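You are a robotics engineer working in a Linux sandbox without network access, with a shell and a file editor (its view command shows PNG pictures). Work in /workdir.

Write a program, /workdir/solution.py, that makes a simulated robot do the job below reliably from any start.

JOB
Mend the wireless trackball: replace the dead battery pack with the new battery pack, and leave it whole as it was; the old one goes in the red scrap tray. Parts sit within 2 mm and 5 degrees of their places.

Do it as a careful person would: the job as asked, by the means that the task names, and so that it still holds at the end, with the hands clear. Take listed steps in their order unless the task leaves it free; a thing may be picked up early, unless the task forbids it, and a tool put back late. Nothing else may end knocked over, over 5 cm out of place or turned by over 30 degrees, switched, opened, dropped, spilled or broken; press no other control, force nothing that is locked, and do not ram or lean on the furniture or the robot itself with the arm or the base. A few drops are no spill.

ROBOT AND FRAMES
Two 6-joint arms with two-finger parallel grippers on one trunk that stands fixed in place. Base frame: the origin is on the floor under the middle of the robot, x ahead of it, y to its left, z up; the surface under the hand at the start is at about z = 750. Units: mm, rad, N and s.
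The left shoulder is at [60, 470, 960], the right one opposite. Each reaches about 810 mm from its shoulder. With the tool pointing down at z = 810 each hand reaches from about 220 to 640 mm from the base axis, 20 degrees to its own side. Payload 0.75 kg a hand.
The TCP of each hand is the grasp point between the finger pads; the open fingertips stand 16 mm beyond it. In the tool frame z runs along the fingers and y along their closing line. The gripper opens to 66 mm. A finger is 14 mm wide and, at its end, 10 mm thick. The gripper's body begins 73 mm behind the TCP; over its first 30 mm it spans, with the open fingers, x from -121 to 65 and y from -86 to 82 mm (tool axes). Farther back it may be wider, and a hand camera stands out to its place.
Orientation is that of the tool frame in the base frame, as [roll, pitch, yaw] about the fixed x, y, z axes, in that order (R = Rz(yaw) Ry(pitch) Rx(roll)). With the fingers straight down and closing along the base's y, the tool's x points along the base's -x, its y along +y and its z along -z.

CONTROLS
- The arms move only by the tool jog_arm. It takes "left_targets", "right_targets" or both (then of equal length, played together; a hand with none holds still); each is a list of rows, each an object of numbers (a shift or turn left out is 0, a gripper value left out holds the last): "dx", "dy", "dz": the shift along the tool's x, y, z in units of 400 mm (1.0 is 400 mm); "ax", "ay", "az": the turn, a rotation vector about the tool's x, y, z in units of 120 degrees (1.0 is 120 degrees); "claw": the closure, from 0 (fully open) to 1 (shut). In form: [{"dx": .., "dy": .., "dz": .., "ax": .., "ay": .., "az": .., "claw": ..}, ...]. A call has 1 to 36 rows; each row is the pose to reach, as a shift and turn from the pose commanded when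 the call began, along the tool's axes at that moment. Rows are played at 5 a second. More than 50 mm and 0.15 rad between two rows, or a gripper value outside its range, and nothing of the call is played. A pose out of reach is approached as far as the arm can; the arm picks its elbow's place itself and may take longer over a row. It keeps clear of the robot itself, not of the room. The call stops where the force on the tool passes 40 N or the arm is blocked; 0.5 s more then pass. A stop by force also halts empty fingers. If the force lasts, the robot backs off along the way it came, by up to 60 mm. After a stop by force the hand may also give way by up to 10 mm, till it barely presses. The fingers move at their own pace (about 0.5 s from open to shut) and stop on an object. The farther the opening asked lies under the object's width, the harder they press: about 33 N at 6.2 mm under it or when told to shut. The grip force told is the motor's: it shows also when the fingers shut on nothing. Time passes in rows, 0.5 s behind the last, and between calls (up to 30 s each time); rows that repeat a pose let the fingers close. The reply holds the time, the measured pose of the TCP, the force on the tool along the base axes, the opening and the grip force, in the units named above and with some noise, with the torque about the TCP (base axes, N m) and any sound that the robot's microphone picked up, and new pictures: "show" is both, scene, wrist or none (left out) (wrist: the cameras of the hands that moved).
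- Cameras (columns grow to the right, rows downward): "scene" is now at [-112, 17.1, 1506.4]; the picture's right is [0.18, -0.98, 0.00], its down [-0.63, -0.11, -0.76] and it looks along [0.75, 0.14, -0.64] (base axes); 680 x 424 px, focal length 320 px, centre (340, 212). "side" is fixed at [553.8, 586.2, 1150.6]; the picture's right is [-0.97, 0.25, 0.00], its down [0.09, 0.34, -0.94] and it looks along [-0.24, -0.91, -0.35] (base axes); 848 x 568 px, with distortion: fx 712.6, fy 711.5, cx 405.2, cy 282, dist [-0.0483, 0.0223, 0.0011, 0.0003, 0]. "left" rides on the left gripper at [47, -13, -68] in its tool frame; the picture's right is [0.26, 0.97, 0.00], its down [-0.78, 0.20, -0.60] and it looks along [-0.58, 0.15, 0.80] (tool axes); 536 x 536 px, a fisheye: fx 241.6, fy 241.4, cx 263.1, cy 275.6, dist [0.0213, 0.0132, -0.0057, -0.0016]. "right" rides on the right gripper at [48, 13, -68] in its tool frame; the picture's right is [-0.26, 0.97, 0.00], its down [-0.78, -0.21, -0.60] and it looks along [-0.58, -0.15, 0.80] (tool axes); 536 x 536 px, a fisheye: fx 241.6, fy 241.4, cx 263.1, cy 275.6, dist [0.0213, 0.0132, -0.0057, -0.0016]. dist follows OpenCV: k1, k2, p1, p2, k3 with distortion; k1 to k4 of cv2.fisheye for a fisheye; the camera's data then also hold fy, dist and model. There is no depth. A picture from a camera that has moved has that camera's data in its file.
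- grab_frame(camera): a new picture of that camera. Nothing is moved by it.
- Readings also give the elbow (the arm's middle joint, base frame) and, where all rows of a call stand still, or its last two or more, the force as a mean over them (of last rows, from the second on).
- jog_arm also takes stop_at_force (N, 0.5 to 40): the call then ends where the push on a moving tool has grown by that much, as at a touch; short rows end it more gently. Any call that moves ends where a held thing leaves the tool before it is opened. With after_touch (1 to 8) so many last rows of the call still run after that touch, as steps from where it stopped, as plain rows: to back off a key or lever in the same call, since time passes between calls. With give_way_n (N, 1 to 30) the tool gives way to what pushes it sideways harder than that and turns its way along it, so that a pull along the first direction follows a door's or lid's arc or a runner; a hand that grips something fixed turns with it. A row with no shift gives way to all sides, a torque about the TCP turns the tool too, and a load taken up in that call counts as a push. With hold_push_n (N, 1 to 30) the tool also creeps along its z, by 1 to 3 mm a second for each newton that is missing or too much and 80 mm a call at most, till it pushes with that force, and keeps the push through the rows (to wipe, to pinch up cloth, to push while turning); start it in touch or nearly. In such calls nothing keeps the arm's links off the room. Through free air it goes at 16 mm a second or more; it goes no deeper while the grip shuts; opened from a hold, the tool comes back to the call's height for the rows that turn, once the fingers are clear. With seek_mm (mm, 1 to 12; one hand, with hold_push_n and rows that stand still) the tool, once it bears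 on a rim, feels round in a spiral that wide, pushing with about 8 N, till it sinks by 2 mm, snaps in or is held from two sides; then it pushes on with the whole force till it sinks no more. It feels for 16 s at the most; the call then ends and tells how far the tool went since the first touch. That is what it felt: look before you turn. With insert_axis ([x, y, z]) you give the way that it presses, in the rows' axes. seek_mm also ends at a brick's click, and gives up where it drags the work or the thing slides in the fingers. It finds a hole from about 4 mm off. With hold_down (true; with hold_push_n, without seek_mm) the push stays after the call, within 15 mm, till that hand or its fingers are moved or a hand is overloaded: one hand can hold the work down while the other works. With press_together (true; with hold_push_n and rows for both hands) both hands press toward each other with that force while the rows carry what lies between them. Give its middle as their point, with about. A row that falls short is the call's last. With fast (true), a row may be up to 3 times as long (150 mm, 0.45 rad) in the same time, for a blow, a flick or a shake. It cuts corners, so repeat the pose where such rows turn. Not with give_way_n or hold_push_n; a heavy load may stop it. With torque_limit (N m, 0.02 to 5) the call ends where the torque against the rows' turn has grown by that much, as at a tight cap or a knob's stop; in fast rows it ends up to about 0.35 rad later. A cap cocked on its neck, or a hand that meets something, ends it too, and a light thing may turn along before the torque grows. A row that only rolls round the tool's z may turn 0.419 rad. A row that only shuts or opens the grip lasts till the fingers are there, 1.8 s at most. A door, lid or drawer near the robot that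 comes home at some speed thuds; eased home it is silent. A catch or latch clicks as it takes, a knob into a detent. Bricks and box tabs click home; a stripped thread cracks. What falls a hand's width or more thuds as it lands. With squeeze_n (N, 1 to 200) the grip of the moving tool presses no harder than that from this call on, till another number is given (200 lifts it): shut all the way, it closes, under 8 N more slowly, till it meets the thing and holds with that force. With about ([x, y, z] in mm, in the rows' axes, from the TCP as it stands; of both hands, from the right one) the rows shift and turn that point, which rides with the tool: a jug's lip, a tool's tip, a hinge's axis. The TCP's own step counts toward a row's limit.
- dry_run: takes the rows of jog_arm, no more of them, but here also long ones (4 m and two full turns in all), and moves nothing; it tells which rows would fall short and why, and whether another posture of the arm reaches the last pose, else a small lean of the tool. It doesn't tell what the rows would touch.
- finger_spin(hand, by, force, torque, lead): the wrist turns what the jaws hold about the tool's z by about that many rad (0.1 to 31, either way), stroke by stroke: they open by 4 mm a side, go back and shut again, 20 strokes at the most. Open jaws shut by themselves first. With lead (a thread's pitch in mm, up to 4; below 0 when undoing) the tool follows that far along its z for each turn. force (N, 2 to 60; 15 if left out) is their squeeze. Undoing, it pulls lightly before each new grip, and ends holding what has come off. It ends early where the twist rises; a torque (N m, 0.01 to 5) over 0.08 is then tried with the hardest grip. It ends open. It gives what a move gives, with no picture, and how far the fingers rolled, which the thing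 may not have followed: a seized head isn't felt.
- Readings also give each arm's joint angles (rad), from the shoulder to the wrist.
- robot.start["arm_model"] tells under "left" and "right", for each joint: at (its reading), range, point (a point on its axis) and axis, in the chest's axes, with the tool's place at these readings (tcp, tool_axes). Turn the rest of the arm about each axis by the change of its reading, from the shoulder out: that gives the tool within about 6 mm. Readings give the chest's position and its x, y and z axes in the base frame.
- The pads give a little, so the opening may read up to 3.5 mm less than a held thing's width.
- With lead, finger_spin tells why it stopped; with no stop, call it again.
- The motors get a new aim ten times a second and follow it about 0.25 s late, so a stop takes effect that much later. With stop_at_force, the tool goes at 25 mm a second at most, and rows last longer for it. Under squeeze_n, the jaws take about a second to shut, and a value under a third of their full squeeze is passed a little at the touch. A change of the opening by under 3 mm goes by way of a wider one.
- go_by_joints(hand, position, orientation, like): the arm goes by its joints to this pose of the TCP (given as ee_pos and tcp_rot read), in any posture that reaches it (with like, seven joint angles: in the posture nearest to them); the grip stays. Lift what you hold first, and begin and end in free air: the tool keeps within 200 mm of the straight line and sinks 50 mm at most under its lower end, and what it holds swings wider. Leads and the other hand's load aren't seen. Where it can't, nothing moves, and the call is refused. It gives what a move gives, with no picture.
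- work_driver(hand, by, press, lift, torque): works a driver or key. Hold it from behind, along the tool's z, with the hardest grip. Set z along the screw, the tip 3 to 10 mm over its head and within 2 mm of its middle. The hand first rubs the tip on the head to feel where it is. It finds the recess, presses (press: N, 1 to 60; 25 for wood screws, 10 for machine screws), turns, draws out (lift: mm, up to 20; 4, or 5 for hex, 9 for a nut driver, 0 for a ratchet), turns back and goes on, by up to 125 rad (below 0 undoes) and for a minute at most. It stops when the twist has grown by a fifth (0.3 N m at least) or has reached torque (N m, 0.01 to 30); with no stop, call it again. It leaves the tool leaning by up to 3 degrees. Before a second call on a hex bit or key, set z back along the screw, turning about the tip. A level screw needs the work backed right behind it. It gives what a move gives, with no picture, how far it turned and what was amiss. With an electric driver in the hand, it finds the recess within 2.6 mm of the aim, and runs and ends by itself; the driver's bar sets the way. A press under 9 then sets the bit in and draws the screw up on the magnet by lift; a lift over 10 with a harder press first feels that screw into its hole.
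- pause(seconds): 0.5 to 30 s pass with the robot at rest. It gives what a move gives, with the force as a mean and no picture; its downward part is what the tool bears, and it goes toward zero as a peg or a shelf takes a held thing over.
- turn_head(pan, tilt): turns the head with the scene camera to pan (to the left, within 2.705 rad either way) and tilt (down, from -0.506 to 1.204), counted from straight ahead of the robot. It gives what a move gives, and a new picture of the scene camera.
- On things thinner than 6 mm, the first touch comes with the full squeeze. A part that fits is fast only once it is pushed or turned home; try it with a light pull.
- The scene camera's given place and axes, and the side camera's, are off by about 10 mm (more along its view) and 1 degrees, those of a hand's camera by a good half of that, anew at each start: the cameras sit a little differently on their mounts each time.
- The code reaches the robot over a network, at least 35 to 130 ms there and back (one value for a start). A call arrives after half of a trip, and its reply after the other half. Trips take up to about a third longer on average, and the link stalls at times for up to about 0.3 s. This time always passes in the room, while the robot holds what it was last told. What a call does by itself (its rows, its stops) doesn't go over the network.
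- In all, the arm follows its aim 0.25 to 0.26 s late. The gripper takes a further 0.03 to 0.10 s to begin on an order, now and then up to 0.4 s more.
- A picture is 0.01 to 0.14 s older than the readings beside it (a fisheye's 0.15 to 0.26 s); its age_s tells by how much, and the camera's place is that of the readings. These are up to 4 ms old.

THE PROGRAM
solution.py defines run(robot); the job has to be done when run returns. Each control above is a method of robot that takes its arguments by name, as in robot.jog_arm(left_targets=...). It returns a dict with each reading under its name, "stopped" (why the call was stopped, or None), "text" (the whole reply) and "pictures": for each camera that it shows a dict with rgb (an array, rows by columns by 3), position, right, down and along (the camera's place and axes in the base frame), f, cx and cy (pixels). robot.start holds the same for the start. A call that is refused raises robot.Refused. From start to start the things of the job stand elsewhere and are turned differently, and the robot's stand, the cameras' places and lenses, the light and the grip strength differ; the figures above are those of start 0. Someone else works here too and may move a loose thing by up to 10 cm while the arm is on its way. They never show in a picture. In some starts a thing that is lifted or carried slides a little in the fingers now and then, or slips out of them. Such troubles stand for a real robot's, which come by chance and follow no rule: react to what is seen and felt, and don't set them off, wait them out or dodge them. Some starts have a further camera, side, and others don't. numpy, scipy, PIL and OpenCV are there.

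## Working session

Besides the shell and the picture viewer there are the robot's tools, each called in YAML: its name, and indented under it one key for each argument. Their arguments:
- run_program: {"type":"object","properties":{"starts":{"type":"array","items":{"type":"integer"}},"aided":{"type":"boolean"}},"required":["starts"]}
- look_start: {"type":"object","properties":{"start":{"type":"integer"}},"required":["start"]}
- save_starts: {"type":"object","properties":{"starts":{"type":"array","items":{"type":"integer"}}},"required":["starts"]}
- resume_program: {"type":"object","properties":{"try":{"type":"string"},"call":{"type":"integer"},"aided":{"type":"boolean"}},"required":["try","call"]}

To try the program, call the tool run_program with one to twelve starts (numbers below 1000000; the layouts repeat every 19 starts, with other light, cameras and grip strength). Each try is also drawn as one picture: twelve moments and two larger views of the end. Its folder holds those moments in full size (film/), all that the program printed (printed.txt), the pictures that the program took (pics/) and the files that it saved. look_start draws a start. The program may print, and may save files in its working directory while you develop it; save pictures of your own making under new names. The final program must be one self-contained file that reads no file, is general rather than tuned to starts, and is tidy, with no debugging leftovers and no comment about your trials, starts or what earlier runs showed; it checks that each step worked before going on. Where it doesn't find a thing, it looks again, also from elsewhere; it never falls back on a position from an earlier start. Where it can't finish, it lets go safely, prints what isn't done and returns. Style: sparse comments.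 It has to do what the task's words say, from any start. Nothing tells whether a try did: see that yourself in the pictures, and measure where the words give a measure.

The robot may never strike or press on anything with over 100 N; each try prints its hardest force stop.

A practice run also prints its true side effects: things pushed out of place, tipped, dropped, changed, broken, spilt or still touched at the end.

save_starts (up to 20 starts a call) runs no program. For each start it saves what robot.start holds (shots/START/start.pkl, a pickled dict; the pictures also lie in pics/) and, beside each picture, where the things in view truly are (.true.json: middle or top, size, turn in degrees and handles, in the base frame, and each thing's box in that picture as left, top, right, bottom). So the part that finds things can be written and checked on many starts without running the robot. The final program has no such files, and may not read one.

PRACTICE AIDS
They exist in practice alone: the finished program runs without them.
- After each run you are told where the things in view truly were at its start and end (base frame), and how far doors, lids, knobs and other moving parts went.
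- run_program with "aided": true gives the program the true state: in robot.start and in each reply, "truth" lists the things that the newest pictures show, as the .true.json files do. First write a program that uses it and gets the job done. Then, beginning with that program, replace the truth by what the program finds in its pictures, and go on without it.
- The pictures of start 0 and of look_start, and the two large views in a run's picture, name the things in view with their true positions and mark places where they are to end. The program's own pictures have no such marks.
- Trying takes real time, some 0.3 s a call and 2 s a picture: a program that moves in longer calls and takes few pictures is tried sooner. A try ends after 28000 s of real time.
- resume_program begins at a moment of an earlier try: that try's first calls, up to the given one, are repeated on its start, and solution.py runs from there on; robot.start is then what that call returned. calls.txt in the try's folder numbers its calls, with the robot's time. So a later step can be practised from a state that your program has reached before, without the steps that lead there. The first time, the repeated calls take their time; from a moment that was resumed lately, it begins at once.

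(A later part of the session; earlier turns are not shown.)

```bash
cd /workdir; ls; wc -l src/*.py; cat build.sh; cat src/a_base.py
```

```text
__pycache__
ba.py
build.sh
data.py
data_left.txt
data_right.txt
dev.py
ed.py
ev.sh
eye.py
fing.py
fit1.py
fit2.py
fit3.py
fit4.py
fit5.py
fit6.py
lg.sh
lib.py
looks.py
m1.pkl
m2.pkl
mont.py
parts.py
pics
rl.sh
runs
s1.pkl
s2.pkl
shots
solution.py
src
src_v1
start0
state1.pkl
state2.pkl
state3.pkl
state4.pkl
summ.py
t_match.py
t_search.py
t_tint.py
tbmodel.py
v
views.pkl
views_all.pkl
views_open.pkl
vis.py
x.py
x1.py
x2.py
zoom.py
   77 src/a_base.py
  236 src/b_vision.py
   95 src/c_shapes.py
  229 src/d_arm.py
  120 src/e_things.py
  622 src/f_job.py
   71 src/z_debug.py
 1450 total
#!/bin/sh
# build.sh x.py : parts + debug + experiment ; build.sh : parts + debug ; build.sh final : parts only
cd /workdir
if [ "$1" = final ]; then cat src/[a-y]_*.py > solution.py; else cat src/[a-z]_*.py $1 > solution.py; fi
python3 -m py_compile solution.py
"""Replace the trackball's battery pack: one hand works, the other holds the body down."""
from collections import namedtuple

import cv2
import numpy as np
from numpy.linalg import inv, norm
from scipy import ndimage
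from scipy.interpolate import CubicSpline, LinearNDInterpolator
from scipy.spatial.transform import Rotation

DESK_Z = 750.0
UP = np.array([0.0, 0.0, 1.0])


class Trouble(Exception):
    """A step did not work out."""


# ---------------------------------------------------------------- frames

def rot(w):
    return cv2.Rodrigues(np.array(w, float))[0]


def rotvec(T):
    return Rotation.from_matrix(T[:3, :3]).as_rotvec()


def frame(p=(0, 0, 0), R=np.eye(3)):
    T = np.eye(4)
    T[:3, :3], T[:3, 3] = R, p
    return T


def twist(x):
    return frame(x[:3], rot(x[3:]))


def untwist(T):
    return np.r_[T[:3, 3], rotvec(T)]


def apply(T, points):
    return np.asarray(points, float) @ T[:3, :3].T + T[:3, 3]


def unit(v):
    return v / np.maximum(norm(v, axis=-1, keepdims=True), 1e-12)


def between(a, b):
    """The shortest turn that takes direction a to direction b."""
    return rot(unit(np.cross(a, b)) * np.arctan2(norm(np.cross(a, b)), a @ b))


def planar(x, y, yaw, z=DESK_Z):
    return frame((x, y, z), rot(UP * yaw))


def heading(T):
    return np.arctan2(T[1, 0] - T[0, 1], T[0, 0] + T[1, 1])


def raised(T, dz):
    return frame(UP * dz) @ T


def wrap(angle):
    return (angle + np.pi) % (2 * np.pi) - np.pi


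def hand_pose(p, azimuth, lean=0):
    """Fingers down, the camera side toward the azimuth and the wrist leaning that way (degrees)."""
    R = rot(UP * np.radians(azimuth)) @ np.diag([1.0, -1, -1]) @ rot((0, -np.radians(lean), 0))
    return frame(p, R)
```

```bash
cd /workdir; cat src/b_vision.py
```

```text
# ---------------------------------------------------------------- pictures

DESK, ORANGE, GREY, BLACK, BLUE, GREEN, MINT, SLATE, IVORY, RED, HIDDEN = range(11)
# Lightness, red over blue, and greenness as log ratios to the desk, and their spreads.
TINT = np.array([[0, 0, 0], [-.35, .9, .02], [.2, -.1, .01], [-.95, -.1, -.01], [-.7, -.82, -.155],
                 [-.75, -.1, .42], [0, -.145, .105], [-.45, -.05, 0], [.12, -.07, .03], [-.75, .85, -.39], [0, 0, 0]])
SPREAD = np.array([[.3, .06, .015], [.22, .16, .035], [.25, .06, .015], [.25, .1, .02], [.25, .2, .035],
                   [.3, .07, .1], [.2, .06, .025], [.35, .08, .02], [.25, .06, .025], [.3, .2, .08], [1, 1, 1]])
TO_TINT = np.array([[1 / 3, 1, -.5], [1 / 3, 0, 1], [1 / 3, -1, -.5]], np.float32)


def tint(rgb):
    return np.log(rgb + 6) @ TO_TINT


class Picture:
    def __init__(self, data):
        self.rgb = data["rgb"].astype(np.float32)
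        self.f = np.array([data["f"], data.get("fy", data["f"])])
        self.centre = np.array([data["cx"], data["cy"]]) - .5
        self.fisheye = data["dist"] if data.get("model") == "fisheye" else None
        axes = np.array([data["right"], data["down"], data["along"]]).T
        self.place = frame(data["position"], Rotation.from_matrix(axes).as_matrix())
        self.scene = []

    def bend(self, angle):
        return angle * np.polyval([*self.fisheye[::-1], 1], angle ** 2)

    def project(self, points):
        side, depth = points[..., :2], points[..., 2:]
        if self.fisheye is None:
            return side / np.maximum(depth, 1e-3) * self.f + self.centre
        return unit(side) * self.bend(np.arctan2(norm(side, axis=-1, keepdims=True), depth)) * self.f + self.centre

    def rays(self, pixels):
        side = (pixels - self.centre) / self.f
        radius = norm(side, axis=-1, keepdims=True)
        angle = np.arctan(radius)
        if self.fisheye is not None:
            for _ in range(6):
                angle = np.minimum(angle + radius - self.bend(angle), 1.4)
        return np.concatenate([unit(side) * np.sin(angle), np.cos(angle)], -1)

    def on_level(self, pixels, z):
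        rays = self.rays(pixels) @ self.place[:3, :3].T
        return self.place[:3, 3] + rays * (z - self.place[2, 3]) / np.minimum(rays[..., 2:], -1e-3)

    def pixels(self, points):
        return self.project(apply(inv(self.place), points))

    def sample(self, pixels, image=None):
        image = self.rgb if image is None else image
        grid = pixels.astype(np.float32).reshape(len(pixels), -1, 2)
        return cv2.remap(image, grid, None, cv2.INTER_LINEAR).reshape(*pixels.shape[:-1], -1)

    def inside(self, pixels):
        size = np.array(self.rgb.shape[1::-1])
        ok = ((pixels > 2) & (pixels < size - 3)).all(-1)
        return ok if self.fisheye is None else ok & (norm(pixels - self.centre, axis=-1) < .49 * size[0])


class Mesh:
    """A coloured surface, made from grids of points."""

    def __init__(self, *grids):
        points, faces, colours, count = [], [], [], 0
        for grid, colour in grids:
            index = count + np.arange(grid.size // 3).reshape(grid.shape[:2])
            count += index.size
            a, b, c, d = index[:-1, :-1], index[:-1, 1:], index[1:, 1:], index[1:, :-1]
            points.append(grid.reshape(-1, 3))
            faces += [np.stack(corners, -1).reshape(-1, 3) for corners in ((a, b, c), (a, c, d))]
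            colours += [np.broadcast_to(colour, a.shape).ravel()] * 2
        self.points = np.vstack(points)
        _, first, same = np.unique(self.points.round(3) + 0.0, axis=0, return_index=True, return_inverse=True)
        faces = first[same.ravel()][np.vstack(faces)]
        proper = (faces != np.roll(faces, 1, 1)).all(1)
        self.faces, self.colours = faces[proper], np.concatenate(colours)[proper]
        edges = np.sort(np.stack([self.faces, np.roll(self.faces, -1, 1)], -1).reshape(-1, 2), 1)
        self.edges, one, which = np.unique(edges, axis=0, return_index=True, return_inverse=True)
        other = one.copy()
        other[which.ravel()] = np.arange(len(edges))
        self.sides = np.stack([one, other], 1) // 3


def cast(scene, rays):
    """Colour and distance of what each ray meets first; scene holds (mesh, pose in the camera's frame)."""
    distance, colour = np.full(len(rays), 1e4), np.full(len(rays), DESK)
    for mesh, T in scene:
        a, b, c = apply(T, mesh.points)[mesh.faces].transpose(1, 0, 2)
        normal = np.cross(b - a, c - a)
        offset = (normal * a).sum(1)
        front = np.flatnonzero(offset < 0)
        hit = np.ones((len(rays), len(front)), bool)
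        for p, q in ((a, b), (b, c), (c, a)):
            hit &= rays.astype(np.float32) @ unit(np.cross(p[front], q[front])).T.astype(np.float32) <= 1e-7
        ray, face = np.nonzero(hit)
        face = front[face]
        far = offset[face] / np.minimum((rays[ray] * normal[face]).sum(1), -1e-9)
        np.minimum.at(distance, ray, far)
        first = far <= distance[ray]
        colour[ray[first]] = mesh.colours[face[first]]
    return colour, distance


def outline(pic, mesh, T, others=(), gap=2.5):
    """The mesh's visible colour borders: model points, normals in the picture, the colours on both sides."""
    points = apply(T, mesh.points)
    a, b, c = points[mesh.faces].transpose(1, 0, 2)
    front = ((np.cross(b - a, c - a) * a).sum(1) < 0)[mesh.sides]
    colours = mesh.colours[mesh.sides]
    border = (front[:, 0] != front[:, 1]) | (colours[:, 0] != colours[:, 1]) | (mesh.sides[:, 0] == mesh.sides[:, 1])
    a, b = points[mesh.edges[front.any(1) & border].T]
    run = np.r_[0, np.cumsum(np.minimum(norm(pic.project(b) - pic.project(a), axis=1), 150) + 1e-6)]
    at = np.interp(np.arange(0, run[-1], gap), run, np.arange(len(run)))
    a, b = a[at.astype(int)], b[at.astype(int)]
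    points = a + (b - a) * (at % 1)[:, None]
    pixels = pic.project(points)
    normals = unit(pic.project(points + 1e-3 * (b - a)) - pixels)[:, ::-1] * [1, -1]
    probes = np.vstack([pixels + k * normals for k in (-2, -.15, .15, 2)])
    colour, distance = (v.reshape(4, -1) for v in cast([(mesh, T), *others], pic.rays(probes)))
    ok = (colour[1] != colour[2]) & (colour[0] == colour[1]) & (colour[2] == colour[3]) & (colour != HIDDEN).all(0)
    ok &= (distance[1:3].min(0) > norm(points, axis=1) - 5) & pic.inside(pixels)
    return apply(inv(T), points[ok]), normals[ok], colour[1:3, ok]


def match(pic, pixels, normals, colours, reach):
    """How far along each normal the expected colour step lies, and how well it shows."""
    along = np.arange(-reach - 3, reach + 3.1, .5)
    line = pixels[:, None] + along[:, None] * normals[:, None]
    aside = normals[:, None, ::-1] * [.8, -.8]
    rgb = (pic.sample(line) + pic.sample(line + aside) + pic.sample(line - aside)) / 3
    tints = ndimage.uniform_filter1d(tint(rgb), 3, 1)
    step, sharp = tints[:, 10:-2] - tints[:, 2:-10], tints[:, 8:-4] - tints[:, 4:-8]
    want, spread = (TINT[colours[1]] - TINT[colours[0]])[:, None], np.hypot(*SPREAD[colours])[:, None]
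    like = np.exp(-(((step - want) / spread) ** 2).sum(2) / 12)
    share = (step * want / spread ** 2).sum(2) / ((want / spread) ** 2).sum(2)
    size = norm(sharp / [.4, .3, .12], axis=2)
    score = like * np.clip(2 * share, 0, 1) * size / (size + .5) * pic.inside(line[:, :-12]) * pic.inside(line[:, 12:])
    best = (score * (1 - .3 * abs(along[6:-6]) / reach)).argmax(1)
    rows = np.arange(len(pixels))
    window = rgb[rows[:, None], best[:, None] + np.arange(13)]
    low = window[:, :3].mean(1, keepdims=True)
    rise = window[:, -3:].mean(1, keepdims=True) - low
    mix = ((window - low) * rise).sum(2) / ((rise ** 2).sum(2) + 1)
    fine = (.5 - np.clip(mix[:, 2:-2], 0, 1)).sum(1) / 2
    return along[6:-6][best] + fine, np.clip((score[rows, best] - .1) / .5, 0, 1)


def fit(pic, mesh, prior, spread, others=(), reaches=(10, 6, 4, 3, 3), start=None):
    """The mesh's pose in the camera's frame, its covariance, and the share of the outline that was found."""
    T, stiff = prior if start is None else start, inv(spread)
    for reach in reaches:
        points, normals, colours = outline(pic, mesh, T, others)
        if len(points) < 12:
            return T, spread, 0.0
        pixels = pic.project(apply(T, points))
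        shift, trust = match(pic, pixels, normals, colours, reach)
        goal = (pixels * normals).sum(1) + shift
        for scale in reach * np.array([.5, .35, .25, .2]):
            seen = apply(T, points)
            now = (pic.project(seen) * normals).sum(1)
            slope = np.stack([(pic.project(seen + .01 * axis) * normals).sum(1) - now for axis in T[:3, :3].T], 1) * 100
            slope = np.hstack([slope, np.cross(points, slope)])
            weight = trust / (1 + ((goal - now) / scale) ** 2) ** 2 / (1 + scale ** 2)
            posterior = inv(slope.T @ (slope * weight[:, None]) + stiff)
            T = T @ twist(posterior @ (slope.T @ (weight * (goal - now)) - stiff @ untwist(inv(prior) @ T)))
    clear = np.minimum(norm((TINT[colours[1]] - TINT[colours[0]]) / np.hypot(*SPREAD[colours]), axis=1) / 2, 1)
    found = (abs(goal - now) < .9 + 100 / norm(seen, axis=1)) & (trust > .15)
    return T, posterior, clear[found].sum() / (clear.sum() + 5)


def disc(radius, step):
    grid = np.mgrid[-(radius // step):radius // step + 1, -(radius // step):radius // step + 1, :1].reshape(3, -1).T
    return grid[norm(grid, axis=1) * step <= radius] * step


def against_desk(pic, centre):
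    """The picture's tints relative to the desk's, known things painted out; a fourth layer tells where they count."""
    tints = tint(cv2.GaussianBlur(pic.rgb, (0, 0), .7))
    coarse = np.mgrid[2:tints.shape[0]:4, 2:tints.shape[1]:4][::-1].transpose(1, 2, 0).astype(float)
    known = cast(pic.scene, pic.rays(coarse.reshape(-1, 2)))[0].reshape(coarse.shape[:2])
    clear = (known != HIDDEN) & pic.inside(coarse)
    off = norm(pic.on_level(coarse, DESK_Z)[..., :2] - centre[:2], axis=2)[clear]
    near = tints[2::4, 2::4][clear][off < max(200, np.percentile(off, 3))]
    tints -= np.median(near[near[:, 0] >= np.percentile(near[:, 0], 35)], 0)
    for colour in set(known.ravel()) - {DESK, HIDDEN}:
        miss = np.clip(tints - TINT[colour], [-.3, -9, -9], 9) / SPREAD[colour]
        tints[ndimage.binary_dilation(known == colour).repeat(4, 0).repeat(4, 1) & (norm(miss, axis=2) < 3)] = 0
    return np.dstack([tints, ndimage.binary_erosion(clear).repeat(4, 0).repeat(4, 1)]).astype(np.float32)


def search(pic, mesh, rest, centre, radius, count=3):
    """The places on the desk near the centre that look most like the thing lying as in rest: (score, pose)."""
    weights = np.array([1 / .7, 1 / .3, 1 / .12, 1], np.float32)
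    tints = against_desk(pic, centre) * weights
    view, size = inv(pic.place), np.ptp(apply(rest, mesh.points), axis=0)

    def scores(pose, shifts):
        T = view @ pose
        hull = cv2.convexHull(pic.project(apply(T, mesh.points)).astype(np.float32))[:, 0]
        hull = hull.mean(0) + (hull - hull.mean(0)) * 1.35
        pixels = hull.min(0) + np.ptp(hull, axis=0) * (np.arange(220)[:, None] * [.7548777, .5698403] % 1)
        pixels = pixels[[cv2.pointPolygonTest(hull, tuple(p), False) > 0 for p in pixels]]
        rays = pic.rays(pixels)
        colours, far = cast([(mesh, T)], rays)
        points = np.where(colours[:, None] == DESK, apply(view, pic.on_level(pixels, DESK_Z)), rays * far[:, None])
        pixels = pic.project(points.astype(np.float32) + (shifts @ view[:3, :3].T).astype(np.float32)[:, None])
        seen = pic.sample(pixels, tints)
        want = (TINT[colours] * weights[:3]).astype(np.float32)
        valid, miss = seen[..., 3], seen[..., :3] - want
        miss[..., 0] -= .8 * ((miss[..., 0] * valid).sum(1) / (valid.sum(1) + 1))[:, None]
        plain = ((want - [.8 * want[:, 0].mean(), 0, 0]) ** 2).sum(1)
        return (valid * np.maximum(plain - (miss ** 2).sum(2), -5)).sum(1) / plain.sum()

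    step, found = size[:2].min() / 5, []
    shifts, turns = disc(radius, step), np.arange(20) * np.pi / 10
    tinted = cv2.dilate(norm(tints[..., :3] * [.3, 1, 1], axis=2) * tints[..., 3], np.ones((5, 5)))
    spots = pic.pixels(np.r_[centre[:2], DESK_Z + size[2] / 2] + shifts)
    shifts = np.vstack([shifts[pic.sample(spots, tinted)[:, 0] > (.2 if SLATE in mesh.colours else .4)], [0, 0, 0]])
    table = np.array([scores(planar(*centre[:2], turn) @ rest, shifts) for turn in turns])
    for _ in range(count):
        i, j = np.unravel_index(table.argmax(), table.shape)
        table[:, norm(shifts - shifts[j], axis=1) < 4 * step] = -np.inf
        place, fine = centre[:2] + shifts[j, :2], disc(1.5 * step, step / 3)
        tries = turns[i] + np.add.outer(np.arange(4) * np.pi / 2, np.arange(-2, 3) * .11).ravel()
        close = np.array([scores(planar(*place, turn) @ rest, fine) for turn in tries])
        i, j = np.unravel_index(close.argmax(), close.shape)
        found.append((close[i, j], planar(*place + fine[j, :2], tries[i]) @ rest))
    return sorted(found, key=lambda entry: -entry[0])


def doubt(*sigmas):
    return np.diag(np.array(sigmas, float) ** 2)
```

```bash
cd /workdir; cat src/c_shapes.py src/d_arm.py
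```

```text
# ---------------------------------------------------------------- shapes (mm; y points toward the ball)

DECK = 10.2


def footprint(angle, share=1.0):
    c, s = np.cos(angle), np.sin(angle)
    power = np.where(s > 0, 4.15, 3.016)
    k = share / (abs(c) ** power + abs(s) ** power) ** (1 / power)
    return k * c * 27.82 * np.polyval([-.062, .136, .134, -.111, 1], k * s), k * s * 61


def dome(first, last):
    angle, rise = np.linspace(first, last, 25)[None], np.linspace(0, np.pi / 2, 10)[:, None]
    s = np.sin(angle)
    p, q = 3.33 - np.where(s > 0, .382, .635) * s * s, 3.469 + np.where(s > 0, .193, .446) * s * s
    k = 1.0
    for _ in range(12):
        k = k / ((k * abs(np.cos(rise))) ** p + (k * np.sin(rise)) ** q) ** (2 / (p + q))
    x, y = footprint(angle, k * np.cos(rise))
    height = CubicSpline(np.linspace(-61, 61, 7), [11.8, 24.94, 28.45, 29.23, 24.42, 17.25, 11.7])(y)
    grid = np.stack([x, y, DECK + .01 + height * k * np.sin(rise)], -1)
    return grid, np.vstack([grid[:, 0], grid[-2::-1, -1]])


def oblong(a, b, z, radius=0.0):
    angle = np.radians(np.repeat([0, 90, 180, 270], 3) + np.tile([0, 45, 90], 4))
    corner = np.repeat([[1, 1], [-1, 1], [-1, -1], [1, -1]], 3, 0) * [a - radius, b - radius]
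    ring = np.c_[corner + radius * np.c_[np.cos(angle), np.sin(angle)], np.full(12, z)]
    return np.vstack([ring, ring[:1]])


def middle(ring):
    return ring * 0 + ring[:-1].mean(0)


def body_grids():
    x, y = footprint(np.linspace(0, 2 * np.pi, 49))
    out = unit(np.c_[np.gradient(y), -np.gradient(x)])
    out[[0, -1]] = 1, 0
    slab = [np.c_[np.c_[x, y] + out * grow, 0 * x + z] for grow, z in ((-.5, 0), (.1, 1.4), (.1, 9.15), (-.4, DECK))]
    shell, wall = (part + [0, .5, 0] * (1 - part[..., 1:2] / 61) for part in dome(0, np.pi))
    top = LinearNDInterpolator(shell[..., :2].reshape(-1, 2), shell[..., 2].ravel())
    around = np.linspace(0, 2 * np.pi, 29)

    def ball(e):
        return [0, 27.44, 26.75] + 17.21 * np.stack([np.cos(e) * np.cos(around), np.cos(e) * np.sin(around), np.sin(e)], -1)

    low = 0 * around + .4
    for _ in range(8):
        low = (low + np.arcsin((top(ball(low)[:, :2]) - 26.6) / 17.21)) / 2
    bay = np.array([oblong(16.5, 21.5, 10, 2), oblong(16.5, 21.5, 13, 2), oblong(12.3, 17.3, 10.3, 1)]) - [0, 24, 0]
    return [(np.array([*slab, middle(slab[-1])]), BLACK), (bay, BLACK), (shell, GREY),
            (np.array([wall, wall * [0, 1, 0] + UP * DECK]), GREY),
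            (ball(low + (np.pi / 2 - low) * np.linspace(0, 1, 8)[:, None]), BLUE)]


def cover_grids():
    shell, wall = dome(np.pi, 2 * np.pi)
    notch, mouth = (np.clip(part, [-19, -48, 0], [19, 0, 23]) for part in (wall, shell[0]))
    back = notch - [0, 48, 0]
    grids = shell, np.array([wall, notch, back, back * [0, 1, 0] + UP * DECK]), np.array([mouth, shell[0]])
    return [(grid - COVER_SEAT[:3, 3], ORANGE) for grid in grids]


def pack_grids(colour, paper):
    rings = [oblong(12 - inset, 17 - inset, z, 1.6 - inset)
             for inset, z in ((1.58, -7), (.47, -6.53), (0, -5.42), (0, 5.42), (.47, 6.53), (1.58, 7))]
    label = oblong(10.7, 15.35, 7.05)
    arrow = np.array([[6.1, 5.8, 7.1], [0, 13.7, 7.1], [-6.1, 5.8, 7.1], [6.1, 5.8, 7.1]])
    return [(np.array([middle(rings[0]), *rings, middle(rings[-1])]), colour),
            (np.array([label, middle(label)]), paper), (np.array([arrow, middle(arrow)]), BLACK)]


def tray_grids():
    rings = [oblong(42.5, 50, 0, 8), oblong(42.5, 50, 19, 8), oblong(39.5, 47, 19, 5), oblong(39.5, 47, 4, 5)]
    return [(np.array([*rings, middle(rings[-1])]), RED)]


def finger_mesh(opening, colour):
    w = opening / 2
    tip = np.array([[7.56, w, 16], [7.4, w + 2.07, 16], [-2.38, w + 2.07, 16], [-2.38, w, 16], [7.56, w, 16]])
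    knee = np.array([[16.7, w + 3.9, -25], [15.9, w + 19.2, -25], [-16.9, w + 19.2, -25], [-16.9, w + 3.9, -25],
                     [16.7, w + 3.9, -25]])
    grid = np.array([knee + (knee - tip) * .6, knee, tip, middle(tip)])
    return Mesh(*[((grid * [1, s, 1])[:, ::s], np.array([[HIDDEN], [colour], [colour]])) for s in (1, -1)])


def placed(grids, T):
    return [(apply(T, grid), colour) for grid, colour in grids]


COVER_SEAT = frame((0, -28, DECK + 12))
PACK_SEAT = frame((0, -24, 15.5))

# ---------------------------------------------------------------- arms

JOINTS = [0, 1, 3, 4, 5, 6]
SHOULDER = np.array([0, 1, 0, 0, 0, 0])
WIDEST = 66.0
TIP = frame((2.6, 0, 16))
LEVEL = [2, 3, 4]
Sighting = namedtuple("Sighting", "share pose perched bias unsure")


class Arm:
    """One arm with its camera. Poses are the joint readings plus offsets learnt from things standing on the desk."""

    def __init__(self, robot, side):
        self.robot, self.side, self.other = robot, side, None
        start, model = robot.start, robot.start["arm_model"][side]
        chest = frame(start["chest position"], np.array(start["chest axes"]).T)
        self.zero, self.limits = np.array(model["at"])[JOINTS], np.array(model["range"])[JOINTS]
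        self.pivots = apply(chest, model["point"])[JOINTS]
        self.axes = unit(np.array(model["axis"])[JOINTS] @ chest[:3, :3].T)
        self.tool = chest @ frame(model["tcp"], Rotation.from_matrix(np.array(model["tool_axes"]).T).as_matrix())
        self.wrist = apply(inv(self.tool), self.pivots[4]) * UP
        self.outward = np.sign(self.pivots[0, 1])
        self.home = hand_pose((260, 400 * self.outward, 1000), 180)
        self.bias, self.unsure = np.zeros(6), doubt(.01, .015, .02, .05, .05, .03)
        self.lag = np.array([[-1.7, -46, -12, -1.3, -4.5, -2], [1.7, -6, 2, 1.3, 2.5, 2]]) / 1000
        self.q = np.array(start[side + "_joint angles"])[JOINTS]
        self.read(start)
        self.aim, self.clicks = self.q.copy(), 0
        self.held = self.in_hand = None
        self.mount = self.find_mount(Picture(start["pictures"][side]))

    def find_mount(self, pic):
        """The tool's pose in the camera's frame, from where the fingers show."""
        nominal, mesh = inv(pic.place) @ self.forward(self.q)[0], finger_mesh(WIDEST, BLACK)
        points, normals, colours = outline(pic, mesh, nominal, gap=5)
        outward = 4 * normals * np.where(colours[0] == BLACK, 1, -1)[:, None]
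        shifts = np.mgrid[-18:19:2, -18:19:2, -18:19:2].reshape(3, -1).T
        pixels = pic.project(apply(nominal, points + shifts[:, None]))
        outside, inside = (np.log(pic.sample(pixels + s * outward).max(-1) + 10) for s in (1, -1))
        score = np.clip(outside - inside, -.7, .7).mean(1) - 2e-4 * (shifts ** 2).sum(1)
        start = nominal @ frame(shifts[score.argmax()])
        return fit(pic, mesh, nominal, doubt(8, 8, 8, .006, .006, .006), start=start)[0]

    def forward(self, q):
        """The tool's pose and Jacobian."""
        R, shift, axes, pivots = np.eye(3), np.zeros(3), [], []
        for axis, pivot, angle in zip(self.axes, self.pivots, q - self.zero):
            axes.append(R @ axis)
            pivots.append(R @ pivot + shift)
            R = R @ rot(axis * angle)
            shift = pivots[-1] - R @ pivot
        T = frame(shift, R) @ self.tool
        return T, np.vstack([np.cross(axes, T[:3, 3] - pivots).T, np.transpose(axes)])

    def solve(self, goal, q):
        """The joint readings near q that put the tool at the goal, or None."""
        q = q.copy()
        for _ in range(25):
            T, jacobian = self.forward(q + self.bias)
            step = np.linalg.solve(jacobian, np.r_[goal[:3, 3] - T[:3, 3], rotvec(goal @ inv(T))])
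            q += step * min(1, .3 / max(abs(step).max(), 1e-9))
            if abs(step).max() < 1e-4:
                free = (q > self.limits[:, 0] + .06).all() and (q < self.limits[:, 1] - .06).all()
                return q if free and q[2] > .25 and q[4] > .2 else None
        return None

    def roll(self, T):
        out = apply(T, self.wrist) - self.pivots[1]
        return wrap(np.arctan2(T[1, 0], T[0, 0]) - np.arctan2(-out[1], -out[0]))

    def strain(self, T):
        """0 for an easy pose, over 1 for one that is too far out, or rolls or straightens the wrist too far."""
        out, roll = apply(T, self.wrist) - self.pivots[1], self.roll(T)
        forearm = rot(unit(np.cross(UP, out)) * np.arccos(min(norm(out) / 606, 1))) @ unit(out)
        return max((norm(out) - 480) / 105, (abs(roll) - 2.3) / .5, (.65 - np.arccos(forearm @ T[:3, 2])) / .3, 0)

    def lookout(self, spot, height):
        """A pose within reach from which the camera sees the spot past the fingers and what they hold."""
        out = spot[:2] - self.pivots[1, :2]
        far = np.sqrt(560 ** 2 - (DESK_Z + height - self.wrist[2] - self.pivots[1, 2]) ** 2)
        place = self.pivots[1, :2] + unit(out) * np.clip(norm(out) - (0 if self.held else .25 * height), 300, far)
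        return hand_pose((*place, DESK_Z + height), np.degrees(np.arctan2(-out[1], -out[0])))

    def eased(self, T):
        """The pose, leaning toward the shoulder as far as the reach calls for."""
        for _ in range(20):
            out = apply(T, self.wrist) - self.pivots[1]
            if norm(out) > 570:
                T = frame(T[:3, 3], rot(unit(np.cross(out, UP)) * .03) @ T[:3, :3])
        return T

    @property
    def pose(self):
        return self.forward(self.q + self.bias)[0]

    @property
    def grasp(self):
        return inv(self.in_hand)

    def read(self, reply):
        """Takes in the readings; the joint angles are refined by the finer position reading."""
        q = np.array(reply[self.side + "_joint angles"])[JOINTS]
        T, jacobian = self.forward(q)
        turned = Rotation.from_euler("xyz", reply[self.side + "_tcp_rot"]).as_matrix() @ T[:3, :3].T
        error = np.r_[reply[self.side + "_ee_pos"] - T[:3, 3], rotvec(turned)]
        weighted = jacobian.T * np.repeat([6e-5, 1], 3)
        q += np.linalg.solve(weighted @ jacobian + np.eye(6), weighted @ error)
        self.unsure = self.unsure + doubt(1, 1, 1, 2, 2, 2) * (4e-5 * min(norm(q - self.q), 1) + 2e-7)
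        self.q, self.opening = q, reply[self.side + "_opening"]

    def take(self, reply):
        heard = str(reply.get("heard"))
        self.clicks += heard.count("snap") - heard.count("pop")
        self.read(reply)
        self.other.read(reply)

    def lags(self, q):
        """How far each joint's aim is from its reading, going down and going up; the shoulder's grows with its load."""
        return self.lag - np.outer([7.5e-5, 3.5e-5], SHOULDER) * (abs(self.forward(q)[1][2, 1]) - 500)

    def sync(self):
        """Makes the commanded pose known, by naming it outright."""
        self.aim = self.q + self.lags(self.q).mean(0)
        T = self.forward(self.aim)[0]
        self.take(self.robot.go_by_joints(
            hand=self.side, position=T[:3, 3].tolist(), like=np.insert(self.aim, 2, 0).tolist(),
            orientation=Rotation.from_matrix(T[:3, :3]).as_euler("xyz").tolist()))

    def play(self, aims, opening=None, **options):
        """Sends joint aims as rows, with more rows between them where a step would be too long."""
        steps = [self.aim]
        for aim in aims:
            last = steps[-1]
            change = untwist(inv(self.forward(last)[0]) @ self.forward(aim)[0])
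            count = int(max(norm(change[:3]) / 42, norm(change[3:]) / .135)) + 1
            steps += [last + (aim - last) * (i + 1) / count for i in range(count)]
        for first in range(1, len(steps), 36):
            back, rows = inv(self.forward(self.aim)[0]), []
            for aim in steps[first:first + 36]:
                change = untwist(back @ self.forward(aim)[0]) / np.repeat([400, np.radians(120)], 3)
                rows.append(dict(zip(("dx", "dy", "dz", "ax", "ay", "az"), change.tolist())))
                if opening is not None:
                    rows[-1]["claw"] = float(1 - min(opening / WIDEST, 1))
            reply = self.robot.jog_arm(**{self.side + "_targets": rows}, **options)
            self.aim = aim
            self.take(reply)
            if reply["stopped"]:
                self.sync()
                self.other.sync()
                raise Trouble(f"the {self.side} arm was stopped: {reply['stopped']}")

    def route(self, goal, step=25):
        """Joint readings along a straight line to the goal, rolling whichever way the wrist allows, or None."""
        ends = self.pose, goal
        leans = [rotvec(between(-UP, T[:3, 2])) for T in ends]
        yaws = [np.arctan2(*(rot(-lean) @ T[:3, 0])[1::-1]) for lean, T in zip(leans, ends)]
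        short = wrap(yaws[1] - yaws[0])
        for turn in (short, short - np.copysign(2 * np.pi, short)):
            shift, tip = goal[:3, 3] - ends[0][:3, 3], leans[1] - leans[0]
            count = int(max(norm(shift) / step, np.hypot(turn, norm(tip)) / .125)) + 1
            path = [self.q]
            for share in np.arange(1, count + 1) / count:
                R = rot(leans[0] + share * tip) @ hand_pose(0, np.degrees(yaws[0] + share * turn))[:3, :3]
                q = self.solve(frame(ends[0][:3, 3] + share * shift, R), path[-1])
                if q is None or abs(q - path[-1]).max() > .45:
                    break
                path.append(q)
            else:
                return path
        return None

    def move(self, goal, step=25, push=None, opening=None):
        """Goes straight to the goal, aiming ahead of each joint by its friction, which free moves measure anew.

        With push (N) the move is one in touch, and the shoulder adds that much downward force at its end.
        """
        path = self.route(goal, step)
        if path is None:
            raise Trouble(f"the {self.side} hand cannot reach {goal[:3, 3].round()}")
        aims, run = [], np.zeros(6)
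        trail = np.clip(self.aim - self.q, *self.lags(self.q))
        for before, after in zip(path, path[1:]):
            change, lags = after - before, self.lags(after)
            run = np.where(change * run > 0, run + change, change)
            trail = np.where(abs(run) > 6e-4, np.where(run > 0, lags[1], lags[0]), trail)
            aims.append(after + trail)
        if push:
            extra = push * abs(self.forward(after)[1][2, 1]) / 2.8e5 + lags[1, 1] - trail[1]
            aims += [aims[-1] + SHOULDER * extra * share for share in (.25, .5, .75, 1)]
        self.play(aims + aims[-1:] * 2, opening)
        if push is None:
            for way, moved in enumerate((run < -.006, run > .006)):
                self.lag[way] += .7 * moved * np.clip(self.aim - self.q - lags[way], -.008, .008)

    def relax(self, rows=2, opening=None, **options):
        """Puts the joints' aims where the arm neither presses nor creeps."""
        self.play([self.q + self.lags(self.q).mean(0)] * rows, opening, **options)

    def grip(self, opening, squeeze=25):
        self.relax(5, opening, squeeze_n=squeeze)

    def look(self):
        pic = Picture(self.robot.grab_frame(camera=self.side)["pictures"][self.side])
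        pic.place = self.pose @ inv(self.mount)
        pic.scene = [(finger_mesh(self.opening, HIDDEN), self.mount)]
        if self.held:
            pic.scene.append((self.held.blank, self.mount @ self.in_hand))
        return pic

    def gauge(self, pic, mesh, pose, slack, perched=False):
        """Fits a thing near the pose. If it rests on the desk, its height and level tell of the joint offsets."""
        T, jacobian = self.forward(self.q + self.bias)
        lever = np.cross(jacobian[3:].T, pose[:3, 3] - T[:3, 3]).T
        effect = -np.vstack([jacobian[:3] + lever, jacobian[3:]])[LEVEL]
        spread = doubt(slack, slack, *((slack, slack / 30, slack / 30) if perched else (.3, .008, .008)), slack / 40)
        spread[2:5, 2:5] += effect @ self.unsure @ effect.T
        axes = np.kron(np.eye(2), pose[:3, :3])
        prior = inv(pic.place) @ pose
        seen, posterior, share = fit(pic, mesh, prior, axes.T @ spread @ axes, pic.scene)
        gain = self.unsure @ effect.T @ inv(spread[2:5, 2:5]) * (not perched)
        bias = self.bias + gain @ (axes @ untwist(inv(prior) @ seen))[LEVEL]
        unsure = self.unsure - gain @ (spread - axes @ posterior @ axes.T)[2:5, 2:5] @ gain.T
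        found = self.forward(self.q + bias)[0] @ inv(self.mount) @ seen
        if not perched:
            found = frame((*found[:2, 3], pose[2, 3]), rot(UP * heading(found @ inv(pose))) @ pose[:3, :3])
        return Sighting(share, found, perched, bias, unsure)
```

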